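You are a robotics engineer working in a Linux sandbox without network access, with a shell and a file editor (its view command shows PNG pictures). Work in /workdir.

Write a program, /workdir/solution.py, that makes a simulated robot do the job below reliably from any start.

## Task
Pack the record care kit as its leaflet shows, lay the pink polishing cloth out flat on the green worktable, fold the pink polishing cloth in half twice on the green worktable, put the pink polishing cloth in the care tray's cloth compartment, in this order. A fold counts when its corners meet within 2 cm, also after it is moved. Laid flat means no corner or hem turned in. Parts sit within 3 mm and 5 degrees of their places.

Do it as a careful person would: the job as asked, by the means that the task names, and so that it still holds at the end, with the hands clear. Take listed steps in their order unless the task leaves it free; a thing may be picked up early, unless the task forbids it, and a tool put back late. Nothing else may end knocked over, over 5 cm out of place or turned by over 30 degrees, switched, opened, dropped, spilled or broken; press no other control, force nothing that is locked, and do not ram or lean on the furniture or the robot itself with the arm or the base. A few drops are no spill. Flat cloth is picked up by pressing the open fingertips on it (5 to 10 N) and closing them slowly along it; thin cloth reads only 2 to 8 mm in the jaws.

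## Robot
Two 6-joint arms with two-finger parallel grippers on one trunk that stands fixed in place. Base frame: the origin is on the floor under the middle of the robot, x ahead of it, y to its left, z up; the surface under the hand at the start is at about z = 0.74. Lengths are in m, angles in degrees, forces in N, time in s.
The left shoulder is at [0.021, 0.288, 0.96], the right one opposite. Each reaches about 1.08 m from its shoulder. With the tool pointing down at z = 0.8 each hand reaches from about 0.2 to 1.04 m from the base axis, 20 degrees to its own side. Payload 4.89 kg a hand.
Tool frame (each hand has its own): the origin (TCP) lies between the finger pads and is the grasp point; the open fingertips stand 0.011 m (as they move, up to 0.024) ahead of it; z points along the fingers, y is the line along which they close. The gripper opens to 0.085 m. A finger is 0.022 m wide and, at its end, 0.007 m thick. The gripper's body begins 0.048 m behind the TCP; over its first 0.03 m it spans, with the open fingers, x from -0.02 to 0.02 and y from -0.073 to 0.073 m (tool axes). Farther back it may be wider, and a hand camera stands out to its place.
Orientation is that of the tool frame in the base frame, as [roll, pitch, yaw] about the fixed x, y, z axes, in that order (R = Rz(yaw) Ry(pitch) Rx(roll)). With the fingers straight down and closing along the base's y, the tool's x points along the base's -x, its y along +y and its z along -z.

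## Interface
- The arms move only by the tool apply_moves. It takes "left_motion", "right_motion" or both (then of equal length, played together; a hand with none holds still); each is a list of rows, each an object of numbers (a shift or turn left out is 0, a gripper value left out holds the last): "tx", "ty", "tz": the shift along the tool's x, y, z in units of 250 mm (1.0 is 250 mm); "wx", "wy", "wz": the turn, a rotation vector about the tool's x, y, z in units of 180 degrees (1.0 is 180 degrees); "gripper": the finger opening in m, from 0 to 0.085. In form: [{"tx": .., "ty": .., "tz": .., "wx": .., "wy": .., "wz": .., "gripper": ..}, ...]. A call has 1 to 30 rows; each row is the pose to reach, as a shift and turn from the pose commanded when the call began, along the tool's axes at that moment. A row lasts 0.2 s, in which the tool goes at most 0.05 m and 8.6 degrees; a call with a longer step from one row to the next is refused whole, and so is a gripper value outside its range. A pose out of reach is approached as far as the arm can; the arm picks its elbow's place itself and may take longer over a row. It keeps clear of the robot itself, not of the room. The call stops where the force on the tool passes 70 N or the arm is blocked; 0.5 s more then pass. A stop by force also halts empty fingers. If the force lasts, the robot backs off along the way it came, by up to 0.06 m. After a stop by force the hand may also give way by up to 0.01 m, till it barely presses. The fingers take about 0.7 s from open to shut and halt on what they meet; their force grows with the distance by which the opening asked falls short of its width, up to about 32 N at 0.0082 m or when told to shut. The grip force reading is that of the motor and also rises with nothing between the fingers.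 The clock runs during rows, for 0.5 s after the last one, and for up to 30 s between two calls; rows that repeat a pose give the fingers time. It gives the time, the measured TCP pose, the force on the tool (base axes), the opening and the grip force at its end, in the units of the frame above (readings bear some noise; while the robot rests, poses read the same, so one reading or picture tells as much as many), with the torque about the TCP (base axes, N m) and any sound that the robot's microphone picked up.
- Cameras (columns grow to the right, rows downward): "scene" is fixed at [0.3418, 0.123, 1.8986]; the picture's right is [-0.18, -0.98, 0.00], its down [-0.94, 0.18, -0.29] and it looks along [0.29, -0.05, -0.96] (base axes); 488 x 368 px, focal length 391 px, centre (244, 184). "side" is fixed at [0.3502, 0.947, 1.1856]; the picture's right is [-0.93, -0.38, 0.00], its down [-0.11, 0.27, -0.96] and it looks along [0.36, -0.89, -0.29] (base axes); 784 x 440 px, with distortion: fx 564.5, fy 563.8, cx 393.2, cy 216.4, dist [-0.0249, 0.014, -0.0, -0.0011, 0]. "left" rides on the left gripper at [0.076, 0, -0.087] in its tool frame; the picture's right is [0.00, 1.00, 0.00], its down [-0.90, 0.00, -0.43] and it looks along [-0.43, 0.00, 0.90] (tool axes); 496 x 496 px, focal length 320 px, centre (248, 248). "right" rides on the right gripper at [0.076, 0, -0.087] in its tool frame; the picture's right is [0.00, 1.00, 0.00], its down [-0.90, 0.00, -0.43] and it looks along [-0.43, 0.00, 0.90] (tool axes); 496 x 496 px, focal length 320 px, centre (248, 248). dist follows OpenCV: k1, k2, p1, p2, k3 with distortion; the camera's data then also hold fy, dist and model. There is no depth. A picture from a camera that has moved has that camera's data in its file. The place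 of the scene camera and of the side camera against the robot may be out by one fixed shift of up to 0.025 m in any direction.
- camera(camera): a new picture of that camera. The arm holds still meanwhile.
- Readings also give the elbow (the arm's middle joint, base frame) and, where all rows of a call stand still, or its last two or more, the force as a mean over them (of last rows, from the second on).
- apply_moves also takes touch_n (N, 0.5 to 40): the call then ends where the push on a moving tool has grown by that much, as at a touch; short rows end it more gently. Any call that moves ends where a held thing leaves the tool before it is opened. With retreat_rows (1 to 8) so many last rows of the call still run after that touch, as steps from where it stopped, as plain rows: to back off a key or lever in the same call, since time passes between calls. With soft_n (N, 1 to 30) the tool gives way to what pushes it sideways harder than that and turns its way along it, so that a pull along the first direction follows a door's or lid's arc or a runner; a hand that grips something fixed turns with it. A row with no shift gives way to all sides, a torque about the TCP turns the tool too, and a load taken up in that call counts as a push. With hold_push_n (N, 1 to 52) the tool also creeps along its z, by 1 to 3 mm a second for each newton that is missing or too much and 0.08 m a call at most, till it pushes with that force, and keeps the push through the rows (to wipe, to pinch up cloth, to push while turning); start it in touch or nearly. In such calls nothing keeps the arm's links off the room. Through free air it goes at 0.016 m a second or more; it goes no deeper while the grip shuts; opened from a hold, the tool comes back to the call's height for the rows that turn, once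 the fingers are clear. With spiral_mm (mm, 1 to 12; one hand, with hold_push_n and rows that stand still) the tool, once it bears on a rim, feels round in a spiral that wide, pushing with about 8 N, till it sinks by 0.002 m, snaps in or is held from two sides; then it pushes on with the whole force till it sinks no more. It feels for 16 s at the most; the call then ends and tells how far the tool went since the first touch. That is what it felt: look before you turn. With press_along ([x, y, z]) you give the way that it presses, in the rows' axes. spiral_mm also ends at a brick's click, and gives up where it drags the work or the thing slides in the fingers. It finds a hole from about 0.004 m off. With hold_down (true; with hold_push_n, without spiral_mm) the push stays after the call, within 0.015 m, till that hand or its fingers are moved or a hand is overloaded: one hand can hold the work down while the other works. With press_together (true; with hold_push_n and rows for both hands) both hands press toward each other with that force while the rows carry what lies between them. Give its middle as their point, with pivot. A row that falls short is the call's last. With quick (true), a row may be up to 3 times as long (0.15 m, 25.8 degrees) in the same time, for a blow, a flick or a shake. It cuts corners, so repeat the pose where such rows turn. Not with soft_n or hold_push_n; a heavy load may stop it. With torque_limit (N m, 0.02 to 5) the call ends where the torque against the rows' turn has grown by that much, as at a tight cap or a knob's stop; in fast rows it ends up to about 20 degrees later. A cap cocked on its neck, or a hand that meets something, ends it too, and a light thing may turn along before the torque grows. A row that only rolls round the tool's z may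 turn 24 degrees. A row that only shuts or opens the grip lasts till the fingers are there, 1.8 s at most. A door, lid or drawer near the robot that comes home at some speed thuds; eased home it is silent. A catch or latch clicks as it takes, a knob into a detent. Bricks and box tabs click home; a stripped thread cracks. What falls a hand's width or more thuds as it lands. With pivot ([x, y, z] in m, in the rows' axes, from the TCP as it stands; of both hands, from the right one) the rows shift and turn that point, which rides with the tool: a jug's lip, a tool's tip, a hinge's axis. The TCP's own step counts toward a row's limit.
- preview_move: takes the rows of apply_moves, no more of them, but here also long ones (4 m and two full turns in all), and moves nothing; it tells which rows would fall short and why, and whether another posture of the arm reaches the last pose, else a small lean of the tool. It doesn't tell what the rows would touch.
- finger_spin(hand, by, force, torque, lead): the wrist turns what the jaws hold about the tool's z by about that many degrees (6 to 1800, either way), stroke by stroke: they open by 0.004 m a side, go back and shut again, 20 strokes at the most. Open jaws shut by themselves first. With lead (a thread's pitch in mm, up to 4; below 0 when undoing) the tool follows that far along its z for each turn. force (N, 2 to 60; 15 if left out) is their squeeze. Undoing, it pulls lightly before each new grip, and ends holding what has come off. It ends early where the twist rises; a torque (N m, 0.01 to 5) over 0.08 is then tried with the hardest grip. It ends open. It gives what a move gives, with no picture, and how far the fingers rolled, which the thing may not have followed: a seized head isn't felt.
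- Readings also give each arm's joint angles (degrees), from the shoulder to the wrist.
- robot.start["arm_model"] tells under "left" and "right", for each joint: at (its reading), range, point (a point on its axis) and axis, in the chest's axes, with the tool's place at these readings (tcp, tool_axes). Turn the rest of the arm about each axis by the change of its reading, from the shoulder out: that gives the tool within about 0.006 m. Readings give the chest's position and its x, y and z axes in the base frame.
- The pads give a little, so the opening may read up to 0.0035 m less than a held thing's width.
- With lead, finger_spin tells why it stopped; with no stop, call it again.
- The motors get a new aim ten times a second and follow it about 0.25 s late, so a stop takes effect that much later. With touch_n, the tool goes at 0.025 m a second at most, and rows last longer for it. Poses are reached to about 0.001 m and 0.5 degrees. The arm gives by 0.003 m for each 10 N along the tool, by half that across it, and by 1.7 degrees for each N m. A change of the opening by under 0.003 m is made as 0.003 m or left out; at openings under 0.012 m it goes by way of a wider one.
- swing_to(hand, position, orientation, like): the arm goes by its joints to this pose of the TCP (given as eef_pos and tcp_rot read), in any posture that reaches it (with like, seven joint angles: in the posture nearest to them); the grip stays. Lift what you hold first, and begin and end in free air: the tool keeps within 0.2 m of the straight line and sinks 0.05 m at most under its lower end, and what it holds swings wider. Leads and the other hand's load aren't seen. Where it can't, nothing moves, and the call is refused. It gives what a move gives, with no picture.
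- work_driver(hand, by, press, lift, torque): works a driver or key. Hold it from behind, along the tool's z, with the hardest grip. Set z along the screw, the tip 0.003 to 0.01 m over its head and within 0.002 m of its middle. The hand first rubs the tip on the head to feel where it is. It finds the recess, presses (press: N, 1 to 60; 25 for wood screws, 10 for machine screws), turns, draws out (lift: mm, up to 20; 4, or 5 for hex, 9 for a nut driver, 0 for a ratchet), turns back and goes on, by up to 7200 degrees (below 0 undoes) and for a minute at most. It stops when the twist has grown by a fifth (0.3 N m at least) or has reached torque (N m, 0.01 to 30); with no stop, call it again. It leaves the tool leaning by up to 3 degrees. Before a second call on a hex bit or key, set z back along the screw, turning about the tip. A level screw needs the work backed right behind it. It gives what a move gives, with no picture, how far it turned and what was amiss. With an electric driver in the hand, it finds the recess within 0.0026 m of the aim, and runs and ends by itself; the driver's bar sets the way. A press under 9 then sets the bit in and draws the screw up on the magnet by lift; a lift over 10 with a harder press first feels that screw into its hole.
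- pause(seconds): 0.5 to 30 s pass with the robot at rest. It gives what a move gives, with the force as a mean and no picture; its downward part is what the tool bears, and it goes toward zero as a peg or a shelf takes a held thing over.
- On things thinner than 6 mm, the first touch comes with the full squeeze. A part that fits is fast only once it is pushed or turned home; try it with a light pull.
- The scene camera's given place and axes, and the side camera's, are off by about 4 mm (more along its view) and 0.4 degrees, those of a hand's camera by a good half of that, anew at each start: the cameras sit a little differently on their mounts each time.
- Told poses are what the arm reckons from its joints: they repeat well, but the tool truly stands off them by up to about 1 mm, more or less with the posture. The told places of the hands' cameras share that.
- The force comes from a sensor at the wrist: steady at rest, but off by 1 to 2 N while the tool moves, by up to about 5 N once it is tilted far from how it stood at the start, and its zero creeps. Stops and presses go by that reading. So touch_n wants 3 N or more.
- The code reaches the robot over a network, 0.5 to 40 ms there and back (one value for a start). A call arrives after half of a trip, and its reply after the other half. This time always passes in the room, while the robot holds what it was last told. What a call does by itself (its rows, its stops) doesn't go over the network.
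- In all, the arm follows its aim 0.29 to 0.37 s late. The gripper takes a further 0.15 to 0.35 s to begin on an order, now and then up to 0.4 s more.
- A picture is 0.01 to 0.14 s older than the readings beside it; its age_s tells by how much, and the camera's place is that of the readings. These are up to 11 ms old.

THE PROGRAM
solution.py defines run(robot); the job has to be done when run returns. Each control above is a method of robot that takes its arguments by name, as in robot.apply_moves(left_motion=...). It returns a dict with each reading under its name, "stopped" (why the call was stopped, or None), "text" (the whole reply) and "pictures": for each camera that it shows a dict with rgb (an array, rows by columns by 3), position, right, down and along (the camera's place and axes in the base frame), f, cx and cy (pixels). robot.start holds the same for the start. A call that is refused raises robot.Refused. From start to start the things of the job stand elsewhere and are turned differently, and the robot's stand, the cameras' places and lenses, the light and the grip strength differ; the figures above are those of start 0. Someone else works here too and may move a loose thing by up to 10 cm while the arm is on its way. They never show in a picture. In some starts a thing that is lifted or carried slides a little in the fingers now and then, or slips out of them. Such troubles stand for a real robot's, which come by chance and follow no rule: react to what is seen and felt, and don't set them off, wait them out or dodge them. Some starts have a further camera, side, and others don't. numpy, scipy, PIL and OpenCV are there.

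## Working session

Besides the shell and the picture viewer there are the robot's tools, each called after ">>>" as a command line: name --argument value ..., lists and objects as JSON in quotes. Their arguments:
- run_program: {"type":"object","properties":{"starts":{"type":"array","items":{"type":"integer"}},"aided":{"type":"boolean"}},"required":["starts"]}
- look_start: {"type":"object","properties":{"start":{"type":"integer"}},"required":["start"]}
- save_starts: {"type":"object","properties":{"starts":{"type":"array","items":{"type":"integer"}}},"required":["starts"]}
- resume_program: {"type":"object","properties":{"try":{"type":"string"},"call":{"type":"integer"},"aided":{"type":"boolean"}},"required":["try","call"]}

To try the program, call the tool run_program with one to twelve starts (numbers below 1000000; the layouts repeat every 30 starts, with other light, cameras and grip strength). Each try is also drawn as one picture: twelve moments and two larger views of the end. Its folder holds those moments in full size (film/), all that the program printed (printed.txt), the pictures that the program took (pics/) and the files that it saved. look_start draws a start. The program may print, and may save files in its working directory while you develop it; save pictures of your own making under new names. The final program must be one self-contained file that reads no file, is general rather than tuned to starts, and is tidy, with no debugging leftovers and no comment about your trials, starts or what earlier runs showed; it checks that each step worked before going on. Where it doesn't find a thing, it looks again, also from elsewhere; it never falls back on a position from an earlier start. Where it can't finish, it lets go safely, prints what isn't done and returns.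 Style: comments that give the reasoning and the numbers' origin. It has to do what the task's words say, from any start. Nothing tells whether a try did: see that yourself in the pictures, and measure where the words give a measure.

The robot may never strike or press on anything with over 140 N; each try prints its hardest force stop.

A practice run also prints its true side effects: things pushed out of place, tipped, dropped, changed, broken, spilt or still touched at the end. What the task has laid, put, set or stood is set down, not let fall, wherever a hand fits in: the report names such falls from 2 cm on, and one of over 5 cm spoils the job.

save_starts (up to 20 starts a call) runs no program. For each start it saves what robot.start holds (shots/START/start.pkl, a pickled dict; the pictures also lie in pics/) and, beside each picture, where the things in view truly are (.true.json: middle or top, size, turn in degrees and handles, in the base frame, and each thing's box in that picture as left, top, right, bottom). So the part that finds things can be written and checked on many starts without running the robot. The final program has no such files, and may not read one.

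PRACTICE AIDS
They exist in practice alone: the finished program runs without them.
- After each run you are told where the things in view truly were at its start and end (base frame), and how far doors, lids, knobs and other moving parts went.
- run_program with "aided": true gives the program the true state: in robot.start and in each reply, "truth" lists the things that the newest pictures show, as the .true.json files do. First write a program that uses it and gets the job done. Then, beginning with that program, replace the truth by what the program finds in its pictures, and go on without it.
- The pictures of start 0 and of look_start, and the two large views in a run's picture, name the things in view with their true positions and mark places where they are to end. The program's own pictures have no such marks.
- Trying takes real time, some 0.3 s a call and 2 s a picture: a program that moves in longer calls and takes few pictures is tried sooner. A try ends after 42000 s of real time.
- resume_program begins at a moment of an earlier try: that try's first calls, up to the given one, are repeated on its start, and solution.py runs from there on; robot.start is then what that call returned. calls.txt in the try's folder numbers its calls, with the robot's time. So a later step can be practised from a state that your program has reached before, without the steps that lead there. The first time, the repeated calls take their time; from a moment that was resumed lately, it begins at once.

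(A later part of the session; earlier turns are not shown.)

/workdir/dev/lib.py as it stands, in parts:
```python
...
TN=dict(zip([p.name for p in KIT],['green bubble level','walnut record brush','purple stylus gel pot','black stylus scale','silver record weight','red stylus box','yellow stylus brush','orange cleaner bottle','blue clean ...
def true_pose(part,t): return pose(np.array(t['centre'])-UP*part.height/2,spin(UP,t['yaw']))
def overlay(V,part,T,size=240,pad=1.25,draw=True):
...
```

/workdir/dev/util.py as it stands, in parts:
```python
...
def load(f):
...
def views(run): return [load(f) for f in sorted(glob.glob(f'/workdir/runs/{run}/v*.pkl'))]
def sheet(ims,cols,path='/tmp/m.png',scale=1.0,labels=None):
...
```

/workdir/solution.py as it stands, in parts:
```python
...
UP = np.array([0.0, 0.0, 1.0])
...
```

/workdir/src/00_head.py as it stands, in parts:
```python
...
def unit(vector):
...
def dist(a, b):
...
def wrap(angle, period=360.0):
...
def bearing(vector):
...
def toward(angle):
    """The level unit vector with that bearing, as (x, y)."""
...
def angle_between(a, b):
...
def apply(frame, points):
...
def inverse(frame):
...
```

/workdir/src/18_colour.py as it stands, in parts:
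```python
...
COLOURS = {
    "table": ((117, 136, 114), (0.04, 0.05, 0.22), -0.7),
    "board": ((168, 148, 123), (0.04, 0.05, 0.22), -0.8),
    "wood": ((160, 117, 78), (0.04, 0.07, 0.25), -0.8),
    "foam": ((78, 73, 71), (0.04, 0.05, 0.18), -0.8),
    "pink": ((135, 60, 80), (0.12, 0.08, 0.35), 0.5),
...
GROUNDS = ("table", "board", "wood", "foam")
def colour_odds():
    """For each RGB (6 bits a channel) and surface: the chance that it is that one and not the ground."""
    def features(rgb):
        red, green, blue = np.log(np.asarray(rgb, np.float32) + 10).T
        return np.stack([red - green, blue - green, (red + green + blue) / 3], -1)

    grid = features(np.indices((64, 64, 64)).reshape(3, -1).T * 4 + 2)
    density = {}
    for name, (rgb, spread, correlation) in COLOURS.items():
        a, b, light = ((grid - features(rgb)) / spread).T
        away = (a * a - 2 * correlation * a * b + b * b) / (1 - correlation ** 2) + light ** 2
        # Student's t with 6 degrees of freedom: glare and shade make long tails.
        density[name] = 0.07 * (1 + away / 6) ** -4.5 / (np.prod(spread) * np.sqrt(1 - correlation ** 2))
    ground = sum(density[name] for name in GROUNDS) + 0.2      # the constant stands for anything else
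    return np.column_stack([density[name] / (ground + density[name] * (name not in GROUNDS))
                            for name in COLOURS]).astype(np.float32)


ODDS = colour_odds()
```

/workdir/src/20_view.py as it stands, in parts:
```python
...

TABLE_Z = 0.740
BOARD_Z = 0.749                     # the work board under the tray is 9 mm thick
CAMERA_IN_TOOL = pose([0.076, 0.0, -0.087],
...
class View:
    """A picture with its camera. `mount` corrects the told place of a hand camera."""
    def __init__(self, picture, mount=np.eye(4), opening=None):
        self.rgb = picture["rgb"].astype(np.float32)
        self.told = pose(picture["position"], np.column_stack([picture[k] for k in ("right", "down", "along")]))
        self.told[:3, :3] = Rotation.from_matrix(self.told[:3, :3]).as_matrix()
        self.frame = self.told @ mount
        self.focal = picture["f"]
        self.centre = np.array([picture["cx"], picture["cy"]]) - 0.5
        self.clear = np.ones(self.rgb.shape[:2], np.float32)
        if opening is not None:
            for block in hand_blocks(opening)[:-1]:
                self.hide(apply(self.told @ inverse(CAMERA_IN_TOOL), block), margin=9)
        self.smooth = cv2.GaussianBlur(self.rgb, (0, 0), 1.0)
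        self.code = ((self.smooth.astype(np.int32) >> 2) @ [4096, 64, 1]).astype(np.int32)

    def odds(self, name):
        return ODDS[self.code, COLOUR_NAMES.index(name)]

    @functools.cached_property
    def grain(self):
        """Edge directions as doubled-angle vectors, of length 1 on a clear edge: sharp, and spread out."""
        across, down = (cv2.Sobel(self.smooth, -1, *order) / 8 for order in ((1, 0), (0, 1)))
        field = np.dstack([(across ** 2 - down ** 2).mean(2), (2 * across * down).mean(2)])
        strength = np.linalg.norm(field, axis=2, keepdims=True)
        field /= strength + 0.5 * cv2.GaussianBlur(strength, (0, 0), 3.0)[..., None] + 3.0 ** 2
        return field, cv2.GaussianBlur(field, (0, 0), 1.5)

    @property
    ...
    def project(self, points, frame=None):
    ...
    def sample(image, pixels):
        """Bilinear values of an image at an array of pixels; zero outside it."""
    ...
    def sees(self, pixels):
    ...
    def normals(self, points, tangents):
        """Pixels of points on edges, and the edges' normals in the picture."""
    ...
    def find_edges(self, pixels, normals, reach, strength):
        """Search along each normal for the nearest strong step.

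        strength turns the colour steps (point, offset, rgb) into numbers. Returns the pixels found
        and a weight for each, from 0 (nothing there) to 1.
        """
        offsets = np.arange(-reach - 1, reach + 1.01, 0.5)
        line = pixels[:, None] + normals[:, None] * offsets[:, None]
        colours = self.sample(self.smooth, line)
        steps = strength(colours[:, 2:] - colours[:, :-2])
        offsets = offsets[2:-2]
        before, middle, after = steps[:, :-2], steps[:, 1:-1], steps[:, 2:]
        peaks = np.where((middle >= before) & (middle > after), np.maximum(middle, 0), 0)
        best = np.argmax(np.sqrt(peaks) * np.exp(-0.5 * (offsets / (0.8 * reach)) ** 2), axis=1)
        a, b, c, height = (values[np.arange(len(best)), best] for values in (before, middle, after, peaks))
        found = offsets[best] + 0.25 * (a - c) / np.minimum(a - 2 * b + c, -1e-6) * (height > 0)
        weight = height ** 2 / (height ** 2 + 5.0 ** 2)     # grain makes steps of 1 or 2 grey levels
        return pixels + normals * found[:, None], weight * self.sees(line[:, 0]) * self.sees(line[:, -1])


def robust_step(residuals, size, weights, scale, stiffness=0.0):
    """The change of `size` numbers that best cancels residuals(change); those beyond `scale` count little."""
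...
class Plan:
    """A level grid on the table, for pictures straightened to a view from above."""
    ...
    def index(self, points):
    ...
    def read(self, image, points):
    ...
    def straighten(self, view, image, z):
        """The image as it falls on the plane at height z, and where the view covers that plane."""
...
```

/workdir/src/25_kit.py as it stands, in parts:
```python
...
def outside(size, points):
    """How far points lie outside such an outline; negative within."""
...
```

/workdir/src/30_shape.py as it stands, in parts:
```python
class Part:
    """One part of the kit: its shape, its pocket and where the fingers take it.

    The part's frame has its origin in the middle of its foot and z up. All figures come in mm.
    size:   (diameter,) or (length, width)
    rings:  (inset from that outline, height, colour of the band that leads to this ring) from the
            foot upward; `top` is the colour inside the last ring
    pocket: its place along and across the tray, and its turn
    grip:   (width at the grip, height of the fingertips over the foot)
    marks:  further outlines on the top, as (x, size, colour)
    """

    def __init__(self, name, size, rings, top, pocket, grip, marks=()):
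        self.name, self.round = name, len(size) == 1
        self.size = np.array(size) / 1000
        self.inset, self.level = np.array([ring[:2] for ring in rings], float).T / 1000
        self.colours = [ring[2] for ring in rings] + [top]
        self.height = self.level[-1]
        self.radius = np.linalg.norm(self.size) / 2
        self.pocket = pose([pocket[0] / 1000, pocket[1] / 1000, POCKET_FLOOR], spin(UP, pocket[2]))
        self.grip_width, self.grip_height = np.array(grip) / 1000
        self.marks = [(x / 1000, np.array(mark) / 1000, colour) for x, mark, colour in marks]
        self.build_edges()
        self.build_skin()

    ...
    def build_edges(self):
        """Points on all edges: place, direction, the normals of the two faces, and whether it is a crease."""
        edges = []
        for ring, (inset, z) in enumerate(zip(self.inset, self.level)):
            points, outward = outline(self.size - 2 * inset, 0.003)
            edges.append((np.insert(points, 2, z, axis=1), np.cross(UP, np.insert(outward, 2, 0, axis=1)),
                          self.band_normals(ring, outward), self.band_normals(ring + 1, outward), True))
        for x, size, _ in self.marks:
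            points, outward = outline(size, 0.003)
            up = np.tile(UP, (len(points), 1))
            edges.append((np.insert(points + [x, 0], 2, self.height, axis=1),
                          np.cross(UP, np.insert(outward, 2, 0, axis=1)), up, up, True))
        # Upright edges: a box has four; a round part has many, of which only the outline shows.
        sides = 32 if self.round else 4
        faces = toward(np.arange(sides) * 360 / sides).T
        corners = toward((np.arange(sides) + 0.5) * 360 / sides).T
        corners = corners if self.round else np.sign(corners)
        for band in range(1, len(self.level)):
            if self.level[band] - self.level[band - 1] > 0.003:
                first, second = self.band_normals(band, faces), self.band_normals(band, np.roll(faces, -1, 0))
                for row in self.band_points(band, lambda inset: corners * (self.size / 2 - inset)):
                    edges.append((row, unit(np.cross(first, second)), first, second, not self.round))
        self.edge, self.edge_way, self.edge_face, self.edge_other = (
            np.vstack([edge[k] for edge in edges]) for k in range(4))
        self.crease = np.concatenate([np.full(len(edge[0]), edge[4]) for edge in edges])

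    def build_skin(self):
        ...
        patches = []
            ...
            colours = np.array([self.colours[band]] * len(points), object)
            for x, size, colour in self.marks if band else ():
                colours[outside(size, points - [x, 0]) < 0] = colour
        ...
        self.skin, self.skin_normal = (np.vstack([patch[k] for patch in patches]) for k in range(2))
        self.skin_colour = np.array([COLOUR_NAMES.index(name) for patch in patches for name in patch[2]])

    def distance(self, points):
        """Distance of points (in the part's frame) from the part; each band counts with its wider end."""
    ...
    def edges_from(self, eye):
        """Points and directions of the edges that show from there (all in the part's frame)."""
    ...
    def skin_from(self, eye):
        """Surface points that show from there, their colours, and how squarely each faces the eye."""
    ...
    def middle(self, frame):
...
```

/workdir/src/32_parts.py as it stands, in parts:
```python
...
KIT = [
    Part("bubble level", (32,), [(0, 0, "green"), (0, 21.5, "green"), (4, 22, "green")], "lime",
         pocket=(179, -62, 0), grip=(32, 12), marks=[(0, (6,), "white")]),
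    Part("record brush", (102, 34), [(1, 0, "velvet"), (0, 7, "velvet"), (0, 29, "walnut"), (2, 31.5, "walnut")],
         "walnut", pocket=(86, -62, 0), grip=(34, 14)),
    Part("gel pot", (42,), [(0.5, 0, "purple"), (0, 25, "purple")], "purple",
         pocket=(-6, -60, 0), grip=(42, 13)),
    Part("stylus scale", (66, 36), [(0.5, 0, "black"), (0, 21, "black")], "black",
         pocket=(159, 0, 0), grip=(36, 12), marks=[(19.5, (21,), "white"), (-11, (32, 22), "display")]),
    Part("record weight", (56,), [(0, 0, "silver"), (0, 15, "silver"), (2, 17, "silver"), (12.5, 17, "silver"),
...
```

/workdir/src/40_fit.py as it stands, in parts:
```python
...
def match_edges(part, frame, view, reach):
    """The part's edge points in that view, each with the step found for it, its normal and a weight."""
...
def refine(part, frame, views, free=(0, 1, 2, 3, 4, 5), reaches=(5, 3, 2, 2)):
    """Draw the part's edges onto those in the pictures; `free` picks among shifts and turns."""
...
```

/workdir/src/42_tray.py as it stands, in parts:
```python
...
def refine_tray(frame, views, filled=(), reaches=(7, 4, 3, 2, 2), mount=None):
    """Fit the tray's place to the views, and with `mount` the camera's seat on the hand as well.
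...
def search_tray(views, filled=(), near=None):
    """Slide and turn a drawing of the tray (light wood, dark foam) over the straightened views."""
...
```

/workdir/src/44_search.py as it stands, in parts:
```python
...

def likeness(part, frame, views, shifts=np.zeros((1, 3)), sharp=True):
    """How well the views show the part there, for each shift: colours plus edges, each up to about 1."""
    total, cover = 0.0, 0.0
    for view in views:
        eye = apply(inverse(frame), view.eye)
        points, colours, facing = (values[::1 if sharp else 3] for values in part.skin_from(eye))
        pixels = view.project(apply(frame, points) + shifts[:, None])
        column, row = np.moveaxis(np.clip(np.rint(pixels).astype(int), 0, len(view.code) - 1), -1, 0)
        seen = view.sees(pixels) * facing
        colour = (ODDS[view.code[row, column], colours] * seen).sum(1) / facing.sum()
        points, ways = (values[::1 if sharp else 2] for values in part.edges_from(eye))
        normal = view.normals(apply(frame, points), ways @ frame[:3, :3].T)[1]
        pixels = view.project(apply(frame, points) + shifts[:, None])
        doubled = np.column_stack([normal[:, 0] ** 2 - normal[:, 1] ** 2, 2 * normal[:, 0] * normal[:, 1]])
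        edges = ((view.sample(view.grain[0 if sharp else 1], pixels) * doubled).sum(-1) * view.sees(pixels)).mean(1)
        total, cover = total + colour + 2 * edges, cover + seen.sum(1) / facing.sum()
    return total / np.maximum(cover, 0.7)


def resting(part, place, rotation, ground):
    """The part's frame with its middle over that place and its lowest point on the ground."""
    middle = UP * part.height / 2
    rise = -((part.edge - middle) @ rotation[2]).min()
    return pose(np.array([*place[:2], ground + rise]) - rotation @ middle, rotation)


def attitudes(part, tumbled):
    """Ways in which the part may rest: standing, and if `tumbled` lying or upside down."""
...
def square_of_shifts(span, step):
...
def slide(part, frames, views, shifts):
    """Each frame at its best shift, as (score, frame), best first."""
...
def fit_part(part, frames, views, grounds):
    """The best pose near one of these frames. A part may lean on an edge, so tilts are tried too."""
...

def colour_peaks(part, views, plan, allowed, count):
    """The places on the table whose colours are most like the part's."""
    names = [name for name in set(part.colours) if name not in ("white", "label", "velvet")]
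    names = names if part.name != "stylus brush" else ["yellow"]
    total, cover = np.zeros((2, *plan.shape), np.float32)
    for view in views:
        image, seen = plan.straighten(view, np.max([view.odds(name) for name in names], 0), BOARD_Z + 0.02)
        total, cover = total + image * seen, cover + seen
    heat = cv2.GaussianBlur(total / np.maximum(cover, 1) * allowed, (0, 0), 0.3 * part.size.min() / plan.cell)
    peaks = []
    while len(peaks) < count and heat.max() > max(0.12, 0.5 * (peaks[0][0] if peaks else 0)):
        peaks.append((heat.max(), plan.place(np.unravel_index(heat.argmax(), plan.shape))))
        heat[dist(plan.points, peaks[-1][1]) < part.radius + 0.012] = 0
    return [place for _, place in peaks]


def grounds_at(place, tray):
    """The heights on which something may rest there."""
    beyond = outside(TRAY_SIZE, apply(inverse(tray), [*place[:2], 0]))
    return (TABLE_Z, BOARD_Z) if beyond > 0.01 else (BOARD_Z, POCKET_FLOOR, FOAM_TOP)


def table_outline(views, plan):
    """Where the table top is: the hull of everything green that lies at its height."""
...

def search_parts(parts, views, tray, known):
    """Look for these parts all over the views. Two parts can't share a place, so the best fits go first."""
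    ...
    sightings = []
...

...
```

View /tmp/m.png

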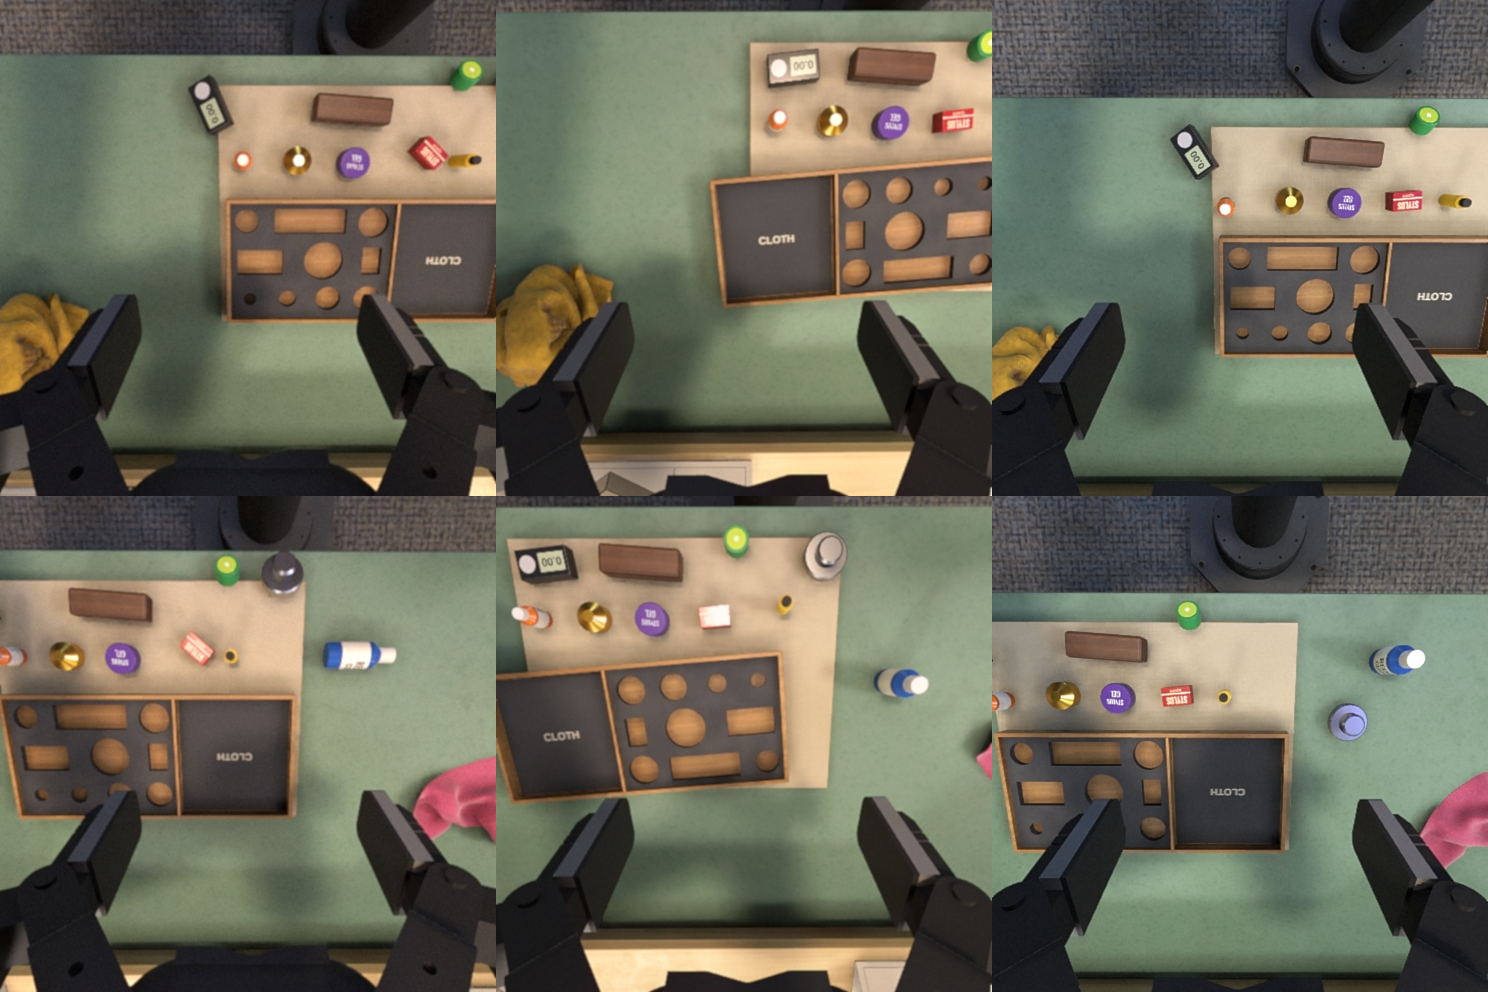

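```bash
cd /workdir && python - <<'E'
import re
def sub(f,a,b):
    s=open(f).read(); assert a in s,(f,a); open(f,'w').write(s.replace(a,b))
sub('src/18_colour.py','''    ground = sum(density[name] for name in GROUNDS) + 0.2      # the constant stands for anything else
    return np.column_stack([density[name] / (ground + density[name] * (name not in GROUNDS))
                            for name in COLOURS]).astype(np.float32)''','''    # The constant stands for anything else. Parts mostly stand on the table or the board.
    any_ground = sum(density[name] for name in GROUNDS) + 0.2
    usual_ground = density["table"] + density["board"] + 0.3 * density["wood"] + 0.1 * density["foam"] + 0.1
    return np.column_stack([density[name] / (any_ground if name in GROUNDS else usual_ground + density[name])
                            for name in COLOURS]).astype(np.float32)''')
sub('src/20_view.py','''        colours = self.sample(self.smooth, line)
        steps = strength(colours[:, 2:] - colours[:, :-2])
''','''        # The lens blurs light, not grey levels, so steps are found in linear light and then scaled back.
        light = self.sample(self.light, line)
        steps = strength((light[:, 2:] - light[:, :-2]) * 255 / GAMMA
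                         / (light.mean(1, keepdims=True) + 0.005) ** (1 - 1 / GAMMA))
''')
sub('src/20_view.py','''        self.code = (''','''        self.light = cv2.GaussianBlur((self.rgb / 255) ** GAMMA, (0, 0), 0.8)
        self.code = (''')
sub('src/20_view.py','''TABLE_Z = 0.740
''','''GAMMA = 2.2
TABLE_Z = 0.740
''')
sub('src/30_shape.py','''for name in patch[2]])
''','''for name in patch[2]])
        self.main_colour = np.bincount(self.skin_colour).argmax()
''')
sub('src/20_view.py','''    @functools.cached_property
    def grain''','''    def odds_at(self, pixels, colours):
        """The odds of these colours (by index) at these pixels; zero where the view is blocked."""
        column, row = np.moveaxis(np.clip(np.rint(pixels).astype(int), 0, len(self.code) - 1), -1, 0)
        return ODDS[self.code[row, column], colours] * self.sees(pixels)

    @functools.cached_property
    def grain''')
s=open('src/44_search.py').read()
a=s.index('def likeness'); b=s.index('def resting')
s=s[:a]+'''def likeness(part, frame, views, shifts=np.zeros((1, 3)), sharp=True):
    """How well the views show the part there, for each shift; about 2 for a true sighting.

    Its colours count up to 1 and its edges a little more. Its own colour all round it counts against.
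    """
    total, cover = 0.0, 0.0
    for view in views:
        eye = apply(inverse(frame), view.eye)
        points, colours, facing = (values[::1 if sharp else 3] for values in part.skin_from(eye))
        pixels = view.project(apply(frame, points) + shifts[:, None])
        total = total + view.odds_at(pixels, colours) @ facing / facing.sum()
        cover = cover + view.sees(pixels) @ facing / facing.sum()

        points, ways = (values[::1 if sharp else 2] for values in part.edges_from(eye))
        drawn, normal = view.normals(apply(frame, points), ways @ frame[:3, :3].T)
        pixels = view.project(apply(frame, points) + shifts[:, None])
        doubled = np.column_stack([normal[:, 0] ** 2 - normal[:, 1] ** 2, 2 * normal[:, 0] * normal[:, 1]])
        edges = (view.sample(view.grain[0 if sharp else 1], pixels) * doubled).sum(-1) * view.sees(pixels)

        outward = toward(np.arange(0, 360, 20))
        around = pixels[:, (drawn @ outward).argmax(0)] + 5 * outward.T
        total = total + 2 * edges.mean(1) - view.odds_at(around, part.main_colour).mean(1)
    return total / np.maximum(cover, 0.7)


'''+s[b:]
a=s.index('def colour_peaks'); b=s.index('def grounds_at')
s=s[:a]+'''def colour_peaks(part, views, plan, allowed, count):
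    """Spots of about the part's size that have its colours. Glare may spoil a view, so the best one counts too."""
    names = {name for name in part.colours if name not in ("white", "label", "velvet")}
    names = names - {"black"} if len(names) > 1 else names
    width = part.size.min() / plan.cell
    heats = []
    for view in views:
        image, seen = plan.straighten(view, np.max([view.odds(name) for name in names], 0), BOARD_Z + 0.02)
        image = image * seen * allowed
        heats.append(cv2.GaussianBlur(image, (0, 0), 0.3 * width) - cv2.GaussianBlur(image, (0, 0), 1.2 * width))
    heat = np.sort(heats, axis=0)[-2:].mean(0) * allowed
    peaks = []
    while len(peaks) < count and heat.max() > max(0.06, 0.3 * (peaks[0][0] if peaks else 0)):
        peaks.append((heat.max(), plan.place(np.unravel_index(heat.argmax(), plan.shape))))
        heat[dist(plan.points, peaks[-1][1]) < part.radius + 0.012] = 0
    return [place for _, place in peaks]


'''+s[b:]
a=s.index('def search_parts')
s=s[:a]+'''def fit_at(part, place, views, tray):
    """The best pose of the part near that place, as (score, frame); tumbled ones only if need be."""
    grounds = grounds_at(place, tray)
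    shifts = square_of_shifts(0.012 + 0.25 * max(part.height, part.size.max()), 0.003)
    fits = []
    for tumbled in (False, True):
        frames = [resting(part, place, rotation, np.mean(grounds)) for rotation in attitudes(part, tumbled)]
        fits.append(fit_part(part, [frame for _, frame in slide(part, frames, views, shifts)[:3]], views, grounds))
        if fits[-1][0] > SURE:
            break
    return max(fits, key=lambda fit: fit[0])


def search_parts(parts, views, tray, known, on_tray=False):
    """Look for these parts all over the views. Two parts can't share a place, so the best fits go first."""
    plan = Plan(*WORK_AREA, 0.003)
    points = np.dstack([plan.points, np.full(plan.shape, BOARD_Z + 0.02)])
    allowed = table_outline(views, plan) & (on_tray | (outside(TRAY_SIZE, apply(inverse(tray), points)) > 0.003))

    def occupy(part, frame):
        near = dist(points, frame[:3, 3]) < 0.1
        allowed[near] &= part.distance(apply(inverse(frame), points[near])) > 0.004

    for other, frame in known.items():
        occupy(other, frame)
    sightings = []
    # Grey, black and brown are also the colours of glare and shade, so those parts come last.
    for part in sorted(parts, key=lambda part: part.colours[0] in ("silver", "black", "velvet")):
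        for place in colour_peaks(part, views, plan, allowed, 4):
            score, frame = fit_at(part, place, views, tray)
            sightings.append((score, part, frame))
            if score > SURE:
                occupy(part, frame)
                break
    found = {}
    for score, part, frame in sorted(sightings, key=lambda sighting: -sighting[0]):
        free = all(dist(other.middle(there), part.middle(frame)) > 0.35 * (part.size.min() + other.size.min())
                   for other, there in {**known, **found}.items())
        if score > DOUBTFUL and part not in found and free:
            found[part] = frame
    return found


SURE, DOUBTFUL = 1.6, 0.8


'''
open('src/44_search.py','w').write(s)
E
cd dev; cat > v1.py <<'E'
from lib import *
import time
M=pickle.load(open('mounts.pkl','rb'))
tab={p.name:'' for p in KIT}
for r in M:
    vs=views(r); mk=lambda v,m=np.eye(4):View(v['pic'],m,v['last']['right_finger_gap'])
    O=[mk(v) for v in vs if v['tag'].startswith('over')]; t0=time.time()
    T=search_tray(O); t=vs[0]['all']['record care tray']; T2,_,met=refine_tray(T,O)
    C=O+[mk(v) for v in vs if v['tag'].startswith('tray')]
    T3,mount,met3=refine_tray(T2,C,mount=np.eye(4))
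    M[r]=mount;t0=time.time()
    F=search_parts(KIT,O,T3,{})
    print(r,((T3[:2,3]-t['centre'][:2])*1000).round(1),'met %.2f %.2f'%(met,met3),(mount[:3,3]*1000).round(1),'%.1fs'%(time.time()-t0))
    for p in KIT:
        t=vs[0]['all'].get(TN[p.name]) or vs[-1]['all'][TN[p.name]]
        if p not in F: tab[p.name]+='\n   MISSING'; continue
        s='\n   %.2f'%(likeness(p,F[p],O)[0])+' err %d tilt %.0f/%d'%(dist(p.middle(F[p]),t['centre'])*1000,angle_between(F[p][:3,2],UP),t['tilt'])
        c=[v for v in vs if v['tag'].startswith(TN[p.name])]; t=c[-1]['all'][TN[p.name]]; C=[mk(v,mount) for v in c]
        sc,G=fit_part(p,[F[p]],C,grounds_at(F[p][:3,3],T3)); G6=refine(p,G,C)
        tab[p.name]+=s+' | %.2f'%sc+' %s tilt %.1f'%(((p.middle(G)-t['centre'])*1000).round(1),angle_between(G[:3,2],UP))+('' if p.round else ' yaw %.1f'%wrap(bearing(G[:2,0])-t['yaw'],180))+' dz6 %.1f'%((p.middle(G6)-t['centre'])[2]*1000)
for k,v in tab.items(): print(k,v)
pickle.dump(M,open('mounts.pkl','wb'))
E
python v1.py
```

```text
013_start0 [ 1.1 -0.2] met 0.72 0.66 [-1.9 -0.3 -0.7] 2.1s
013_start8 [-0.5  0.1] met 0.62 0.68 [-0.8  0.8 -3.6] 7.0s
013_start13 [-0.1 -0.1] met 0.50 0.74 [-0.9 -0.8 -6.8] 2.4s
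013_start27 [ 0.9 -0.1] met 0.70 0.74 [0.5 0.3 2.7] 2.3s
013_start12 [0.5 1.3] met 0.77 0.72 [-0.3 -1.6  0.7] 4.3s
bubble level 
   1.82 err 3 tilt 3/0 | 2.22 [ 0.9  0.5 -0.5] tilt 1.0 dz6 -0.6
   1.95 err 1 tilt 23/24 | 2.24 [-1.   0.6  0.1] tilt 23.0 dz6 0.3
   2.09 err 1 tilt 1/0 | 2.29 [-0.2  0.4 -0.7] tilt 1.7 dz6 -0.8
   2.05 err 1 tilt 31/32 | 2.04 [0.6 0.8 0.3] tilt 30.9 dz6 0.2
   2.07 err 0 tilt 1/0 | 2.18 [0.4 0.1 0. ] tilt 0.0 dz6 -0.9
record brush 
   2.11 err 1 tilt 3/0 | 1.78 [ 1.4  0.2 -2.3] tilt 2.9 yaw -0.9 dz6 -2.4
   2.08 err 1 tilt 0/0 | 1.82 [-0.8  0.9 -0.5] tilt 3.1 yaw 0.3 dz6 -0.6
   2.00 err 1 tilt 1/0 | 1.97 [ 1.2  0.4 -2.5] tilt 3.8 yaw 1.8 dz6 -3.4
   2.09 err 1 tilt 0/0 | 1.98 [ 2.5  0.7 -3.4] tilt 1.5 yaw -0.3 dz6 -3.4
   2.13 err 0 tilt 5/0 | 1.20 [-11.2 -55.3  -1.4] tilt 3.5 yaw 1.1 dz6 -2.2
gel pot 
   2.30 err 2 tilt 2/0 | 2.21 [ 2.3  0.8 -2.5] tilt 3.7 dz6 -2.4
   2.36 err 1 tilt 0/0 | 2.24 [-0.1  1.1 -1.6] tilt 0.3 dz6 -2.0
   2.39 err 1 tilt 1/0 | 2.27 [ 0.9  1.  -2.3] tilt 4.2 dz6 -2.2
   2.40 err 1 tilt 1/0 | 2.17 [ 1.1  0.8 -1.4] tilt 0.9 dz6 -1.4
   2.40 err 0 tilt 2/0 | 2.30 [ 0.1 -0.1 -1.7] tilt 0.7 dz6 -1.8
stylus scale 
   1.84 err 2 tilt 1/0 | 2.10 [ 1.2  0.8 -1.1] tilt 2.8 yaw -0.1 dz6 -1.0
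   1.44 err 161 tilt 161/15 | -0.15 [-101.7  126.3   -3. ] tilt 161.3 yaw -24.2 dz6 -3.0
   1.95 err 3 tilt 17/17 | 2.03 [-0.4  0.2 -0.8] tilt 19.8 yaw -0.1 dz6 -0.8
   1.80 err 1 tilt 9/10 | 1.91 [ 1.7  0.1 -1.3] tilt 11.1 yaw -0.4 dz6 -1.3
   1.65 err 99 tilt 26/0 | 0.29 [-87.9  54.6  -0.5] tilt 0.0 yaw -6.1 dz6 -0.0
record weight 
   1.62 err 2 tilt 1/0 | 1.27 [0.7 0.7 0. ] tilt 0.0 dz6 0.4
   1.47 err 13 tilt 178/17 | 0.98 [4.1 1.9 2. ] tilt 0.0 dz6 -0.8
   1.81 err 0 tilt 0/0 | 1.43 [-0.4  0.6  0. ] tilt 0.0 dz6 -0.6
   2.04 err 1 tilt 0/0 | 1.46 [ 1.3  1.  -1.1] tilt 0.4 dz6 -1.1
   1.55 err 9 tilt 0/0 | 1.27 [ 0.  -0.3  0. ] tilt 0.0 dz6 -0.2
stylus box 
   1.83 err 3 tilt 2/0 | 1.89 [ 1.1  0.9 -1.1] tilt 0.2 yaw 0.2 dz6 -1.2
   1.67 err 0 tilt 2/0 | 1.76 [-0.3  1.  -0.1] tilt 1.2 yaw -0.6 dz6 -0.2
   1.79 err 1 tilt 0/0 | 1.96 [ 0.7  0.1 -2.2] tilt 0.4 yaw -0.7 dz6 -2.2
   1.84 err 1 tilt 0/0 | 1.72 [ 1.   1.1 -0.2] tilt 0.0 yaw 0.1 dz6 -1.7
   1.56 err 0 tilt 1/0 | 1.76 [ 0.3 -0.  -0.2] tilt 0.0 yaw 0.3 dz6 -0.3
stylus brush 
   1.69 err 3 tilt 2/0 | 2.01 [1.  1.  0.2] tilt 0.3 dz6 0.2
   1.52 err 2 tilt 1/0 | 2.07 [-0.4  1.  -0.6] tilt 0.2 dz6 -0.6
   1.68 err 1 tilt 0/0 | 2.13 [-0.1  0.7 -0.4] tilt 0.3 dz6 -0.5
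   1.63 err 2 tilt 0/0 | 2.10 [ 0.9  0.9 -0.6] tilt 0.1 dz6 -0.4
   1.60 err 5 tilt 1/0 | 2.03 [-0.1 -0.  -0.5] tilt 0.2 dz6 -0.5
orange bottle 
   1.86 err 2 tilt 1/0 | 1.90 [1.2 0.5 0.2] tilt 0.9 dz6 0.2
   1.93 err 1 tilt 0/0 | 1.83 [-0.7  0.9  0.9] tilt 0.6 dz6 0.8
   2.07 err 0 tilt 1/0 | 2.08 [-0.1  0.9 -0. ] tilt 0.8 dz6 0.1
   1.97 err 1 tilt 1/0 | 2.04 [1.2 0.7 0.7] tilt 0.8 dz6 0.8
   1.91 err 0 tilt 1/0 | 1.93 [ 0.6  0.1 -0.5] tilt 0.5 dz6 -0.3
blue bottle 
   2.01 err 6 tilt 12/0 | 1.95 [ 0.7  1.  -0.8] tilt 0.0 dz6 -0.4
   1.66 err 1 tilt 93/90 | 1.60 [-0.5  1.2 -2.6] tilt 93.9 dz6 -2.6
   2.20 err 1 tilt 2/0 | 2.22 [-0.   0.  -1.2] tilt 0.3 dz6 -1.2
   2.14 err 1 tilt 0/0 | 2.26 [ 1.   0.1 -1.2] tilt 0.2 dz6 -1.2
   1.92 err 0 tilt 0/0 | 2.09 [ 0.1 -0.1 -0.8] tilt 0.0 dz6 -1.6
spindle adapter 
   2.09 err 2 tilt 1/0 | 2.06 [1.1 1.1 0. ] tilt 0.0 dz6 1.6
   1.82 err 1 tilt 0/0 | 1.91 [-0.6  1.4  1.8] tilt 1.2 dz6 1.7
   2.12 err 0 tilt 0/0 | 2.15 [-0.1  0.8  1.1] tilt 1.4 dz6 1.1
   2.01 err 1 tilt 0/0 | 2.09 [0.9 0.7 1. ] tilt 1.2 dz6 0.9
   1.80 err 0 tilt 1/0 | 1.99 [0.1 0.3 0.8] tilt 0.5 dz6 0.7
```

```bash
cd /workdir/dev; cat > ov2.py <<'E'
from lib import *
M=pickle.load(open('mounts.pkl','rb')); ims=[]
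P={p.name:p for p in KIT}
for r,n in(('27','record brush'),('13','record brush'),('0','gel pot'),('13','gel pot'),('8','record weight'),('0','record weight'),('13','stylus scale'),('8','stylus scale')):
    r='013_start'+r; p=P[n]; c=[v for v in views(r) if v['tag'].startswith(TN[n])]; C=[View(v['pic'],M[r],v['last']['right_finger_gap']) for v in c]; t=c[-1]['all'][TN[n]]
    T=true_pose(p,t); T=refine(p,T,C,(0,1,5)) if not t['tilt'] else fit_part(p,[T],C,(.74,.749))[1]
    ims+=[overlay(V,p,T,360,1.1) for V in C]
sheet(ims,4)
E
python ov2.py
```

```text
(no output)
```

View /tmp/m.png

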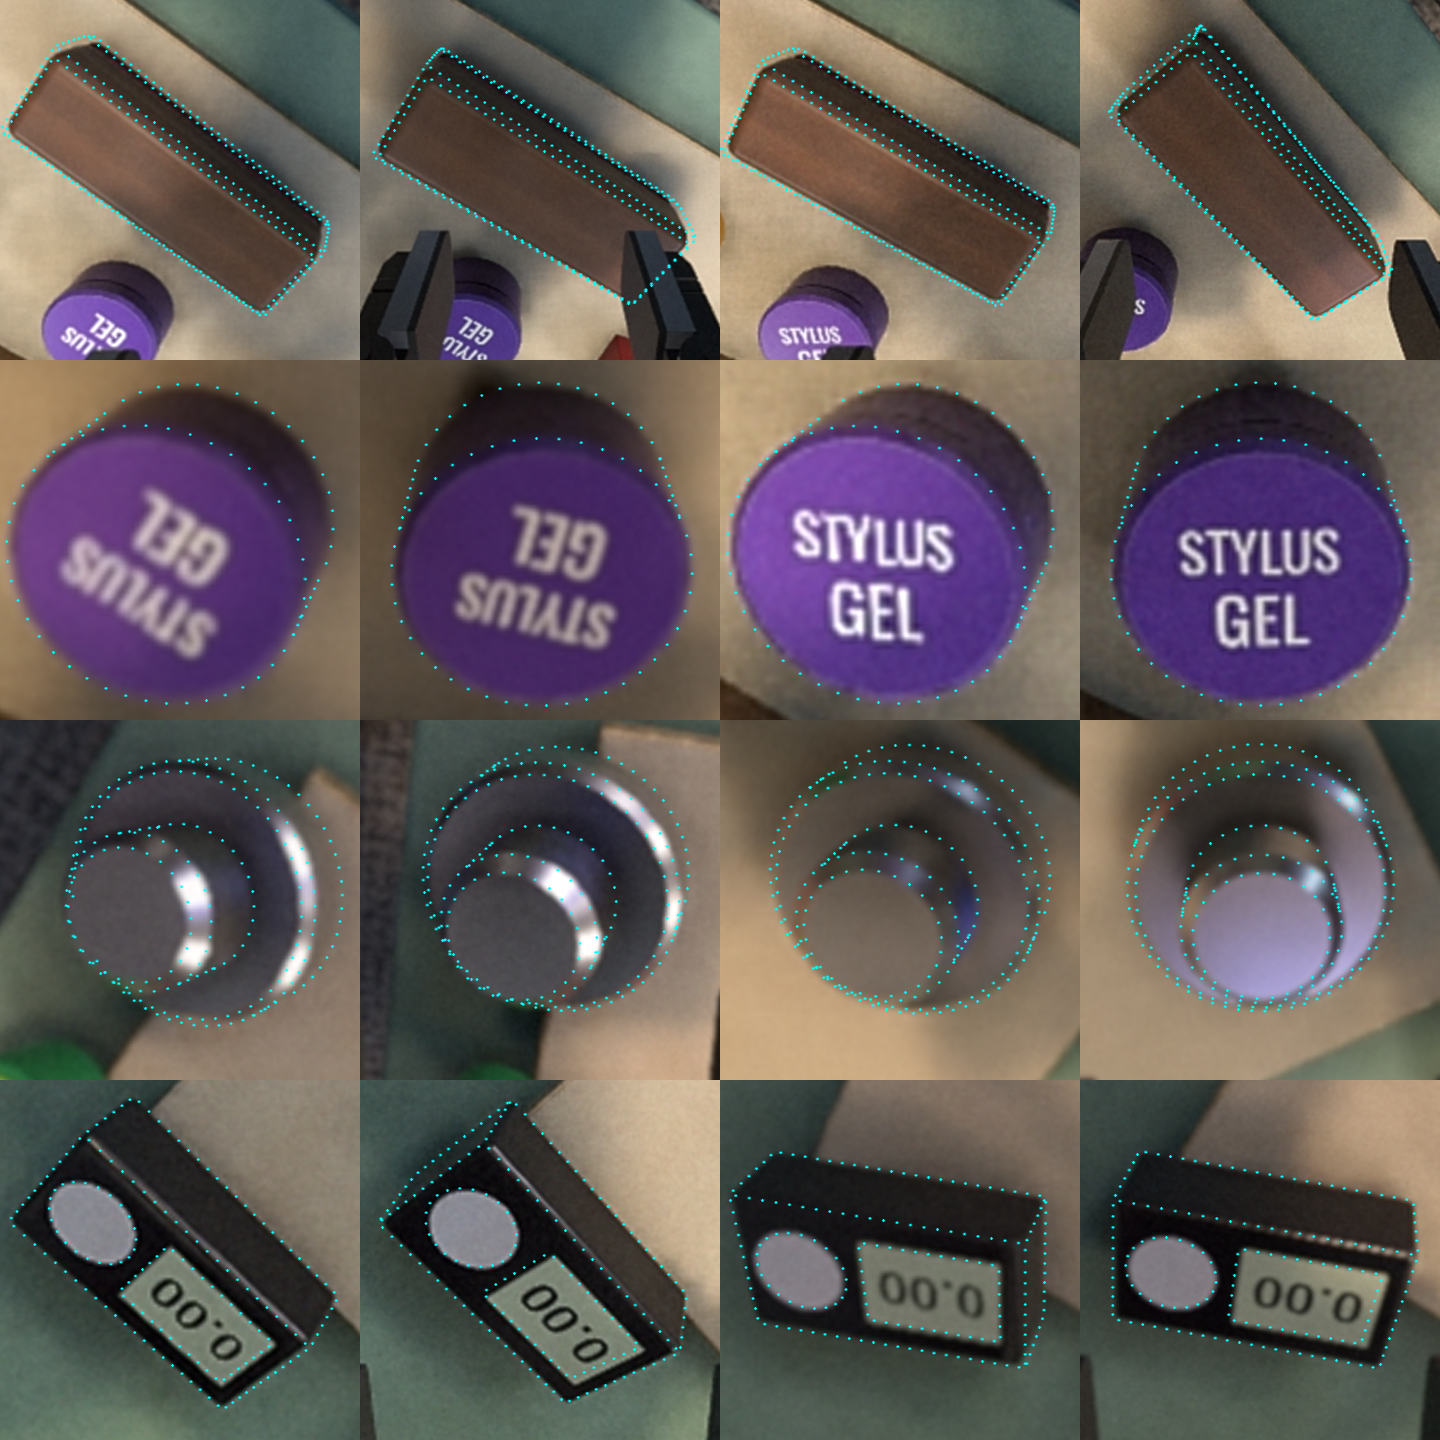

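```bash
cd /workdir && python - <<'E'
def sub(f,a,b):
    s=open(f).read(); assert a in s,(f,a); open(f,'w').write(s.replace(a,b))
sub('src/30_shape.py','as (x, size, colour)','as (x, height, size, colour)')
sub('src/30_shape.py','[(x / 1000, np.array(mark) / 1000, colour) for x, mark, colour in marks]','[(x / 1000, z / 1000, np.array(mark) / 1000, colour) for x, z, mark, colour in marks]')
sub('src/30_shape.py','for x, size, _ in self.marks:','for x, z, size, _ in self.marks:')
sub('src/30_shape.py','points + [x, 0], 2, self.height, axis=1','points + [x, 0], 2, z, axis=1')
sub('src/30_shape.py','for x, size, colour in self.marks','for x, _, size, colour in self.marks')
sub('src/32_parts.py','(0, (6,), "white")','(0, 22, (6,), "white")')
sub('src/32_parts.py','[(19.5, (21,), "white"), (-11, (32, 22), "display")]','[(19.5, 22, (21,), "white"), (-11, 20.5, (32, 22), "display")]')
sub('src/32_parts.py','(0, 21, "black")','(0.3, 20, "black")')
sub('src/32_parts.py','[(0.5, 0, "purple"), (0, 25, "purple")]','[(1.2, 0, "purple"), (0, 24, "purple"), (1.3, 26, "purple")]')
sub('src/32_parts.py','[(1, 0, "velvet"), (0, 7, "velvet"), (0, 29, "walnut"), (2, 31.5, "walnut")]','[(2, 0, "velvet"), (0.3, 9, "velvet"), (0.3, 29, "walnut"), (3, 32, "walnut")]')
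E
cat > dev/prof.py <<'E'
from lib import *
M=pickle.load(open('mounts.pkl','rb'))
R={r:[(View(v['pic'],M[r],v['last']['right_finger_gap']),v) for v in views(r) if v['camera']=='right' and 'leaflet' not in v['tag']] for r in M}
for part in KIT:
  for it in range(3):
    inst=[]
    for r,vs in R.items():
        t=vs[-1][1]['all'][TN[part.name]]
        if t['tilt']: continue
        T=true_pose(part,t); T[2,3]=.749 if t['foot_top_z'][0]>.745 else .74
        Vs=[V for V,v in vs if v['all'][TN[part.name]]['centre']==t['centre'] and dist(V.eye,T[:3,3])<.27 and V.sees(V.project(apply(T,part.edge))).mean()>.9]
        if Vs: T2=refine(part,T,Vs,(0,1,5),(3,2,2)); inst+=[(V,T2,match_edges(part,T2,V,2)) for V in Vs]
    def solve(size,x,z,dirs):
        rows=[]
        for V,T,(P,F,N,W) in inst:
            k=(abs(P[:,2]-z)<1e-6)&(abs(outside(size,P-[x,0,0]))<1e-6); q=P[k]-[x,0,0]
            o=unit(q*[1,1,0]) if len(size)==1 else np.c_[(abs(abs(q[:,:2])-size/2)<1e-6)*np.sign(q[:,:2]),0*q[:,0]]
            rows.append((V,T,P[k],o,F[k],N[k],W[k]))
        def res(c): return np.concatenate([((V.project(apply(T,P+dirs(o,c)))-F)*N).sum(1) for V,T,P,o,F,N,W in rows])
        w=np.concatenate([r[-1] for r in rows]); c=robust_step(res,4,w,.6,2e6); return c,w.mean(),np.median(abs(res(c))[w>.3])
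    info=[]
    for k in range(len(part.level)):
        c,w,m=solve(part.size-2*part.inset[k],0,part.level[k],lambda o,c:-o*c[0]+UP*c[1]*(k>0))
        part.inset[k]+=c[0]; part.level[k]+=c[1]; info.append('(%.1f,%.1f) w%.2f m%.2f'%(part.inset[k]*1e3,part.level[k]*1e3,w,m))
    for k,(x,z,size,col) in enumerate(part.marks):
        c,w,m=solve(size,x,z,lambda o,c:o*[c[0],c[3] if len(size)>1 else c[0],0]+UP*c[1]+[c[2],0,0])
        part.marks[k]=(x+c[2],z+c[1],size+2*c[[0,3]][:len(size)],col); info.append('mark %.1f %.1f %s w%.2f'%((x+c[2])*1e3,(z+c[1])*1e3,(part.marks[k][2]*1e3).round(1),w))
    part.level=np.maximum.accumulate(part.level); part.height=part.level[-1]; part.build_edges()
  print(part.name,info)
E
cd dev; python prof.py
```

```text
bubble level ['(0.3,0.0) w0.69 m0.33', '(0.4,21.9) w0.81 m0.49', '(4.1,22.3) w0.95 m0.25', 'mark -0.0 22.7 [5.6] w0.91']
record brush ['(2.0,0.0) w0.80 m0.31', '(0.6,4.1) w0.58 m0.31', '(0.2,28.1) w0.70 m0.31', '(3.1,33.6) w0.53 m0.67']
gel pot ['(0.8,0.0) w0.80 m0.24', '(0.1,24.4) w0.67 m0.28', '(1.2,26.4) w0.78 m0.48']
stylus scale ['(0.4,0.0) w0.63 m0.27', '(0.1,20.5) w0.81 m0.41', 'mark 19.2 21.8 [20.1] w0.97', 'mark -11.9 21.8 [31.9 21.8] w0.97']
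record weight ['(0.5,0.0) w0.41 m0.45', '(0.1,13.9) w0.63 m0.35', '(2.1,16.1) w0.72 m0.32', '(12.1,18.9) w0.71 m0.33', '(12.1,34.7) w0.72 m0.38', '(15.0,37.9) w0.76 m0.29']
stylus box ['(0.2,0.0) w0.72 m0.21', '(0.2,25.5) w0.82 m0.30']
stylus brush ['(0.1,0.0) w0.73 m0.22', '(-0.1,39.1) w0.74 m0.36', '(2.9,40.9) w0.93 m0.23', '(3.0,48.8) w0.75 m0.36']
orange bottle ['(0.4,0.0) w0.75 m0.28', '(-0.3,11.0) w0.75 m0.29', '(-0.0,32.8) w0.88 m0.31', '(-0.0,37.5) w0.73 m0.33', '(4.9,44.2) w0.92 m0.23', '(5.2,54.5) w0.85 m0.51']
blue bottle ['(0.3,0.0) w0.69 m0.25', '(-0.4,19.2) w0.87 m0.22', '(-0.0,56.4) w0.92 m0.25', '(0.0,64.5) w0.69 m0.32', '(7.4,75.4) w0.92 m0.24', '(7.7,94.4) w0.91 m0.48']
spindle adapter ['(0.2,0.0) w0.65 m0.28', '(-0.0,22.5) w0.82 m0.29', '(11.8,32.1) w0.66 m0.28']
```

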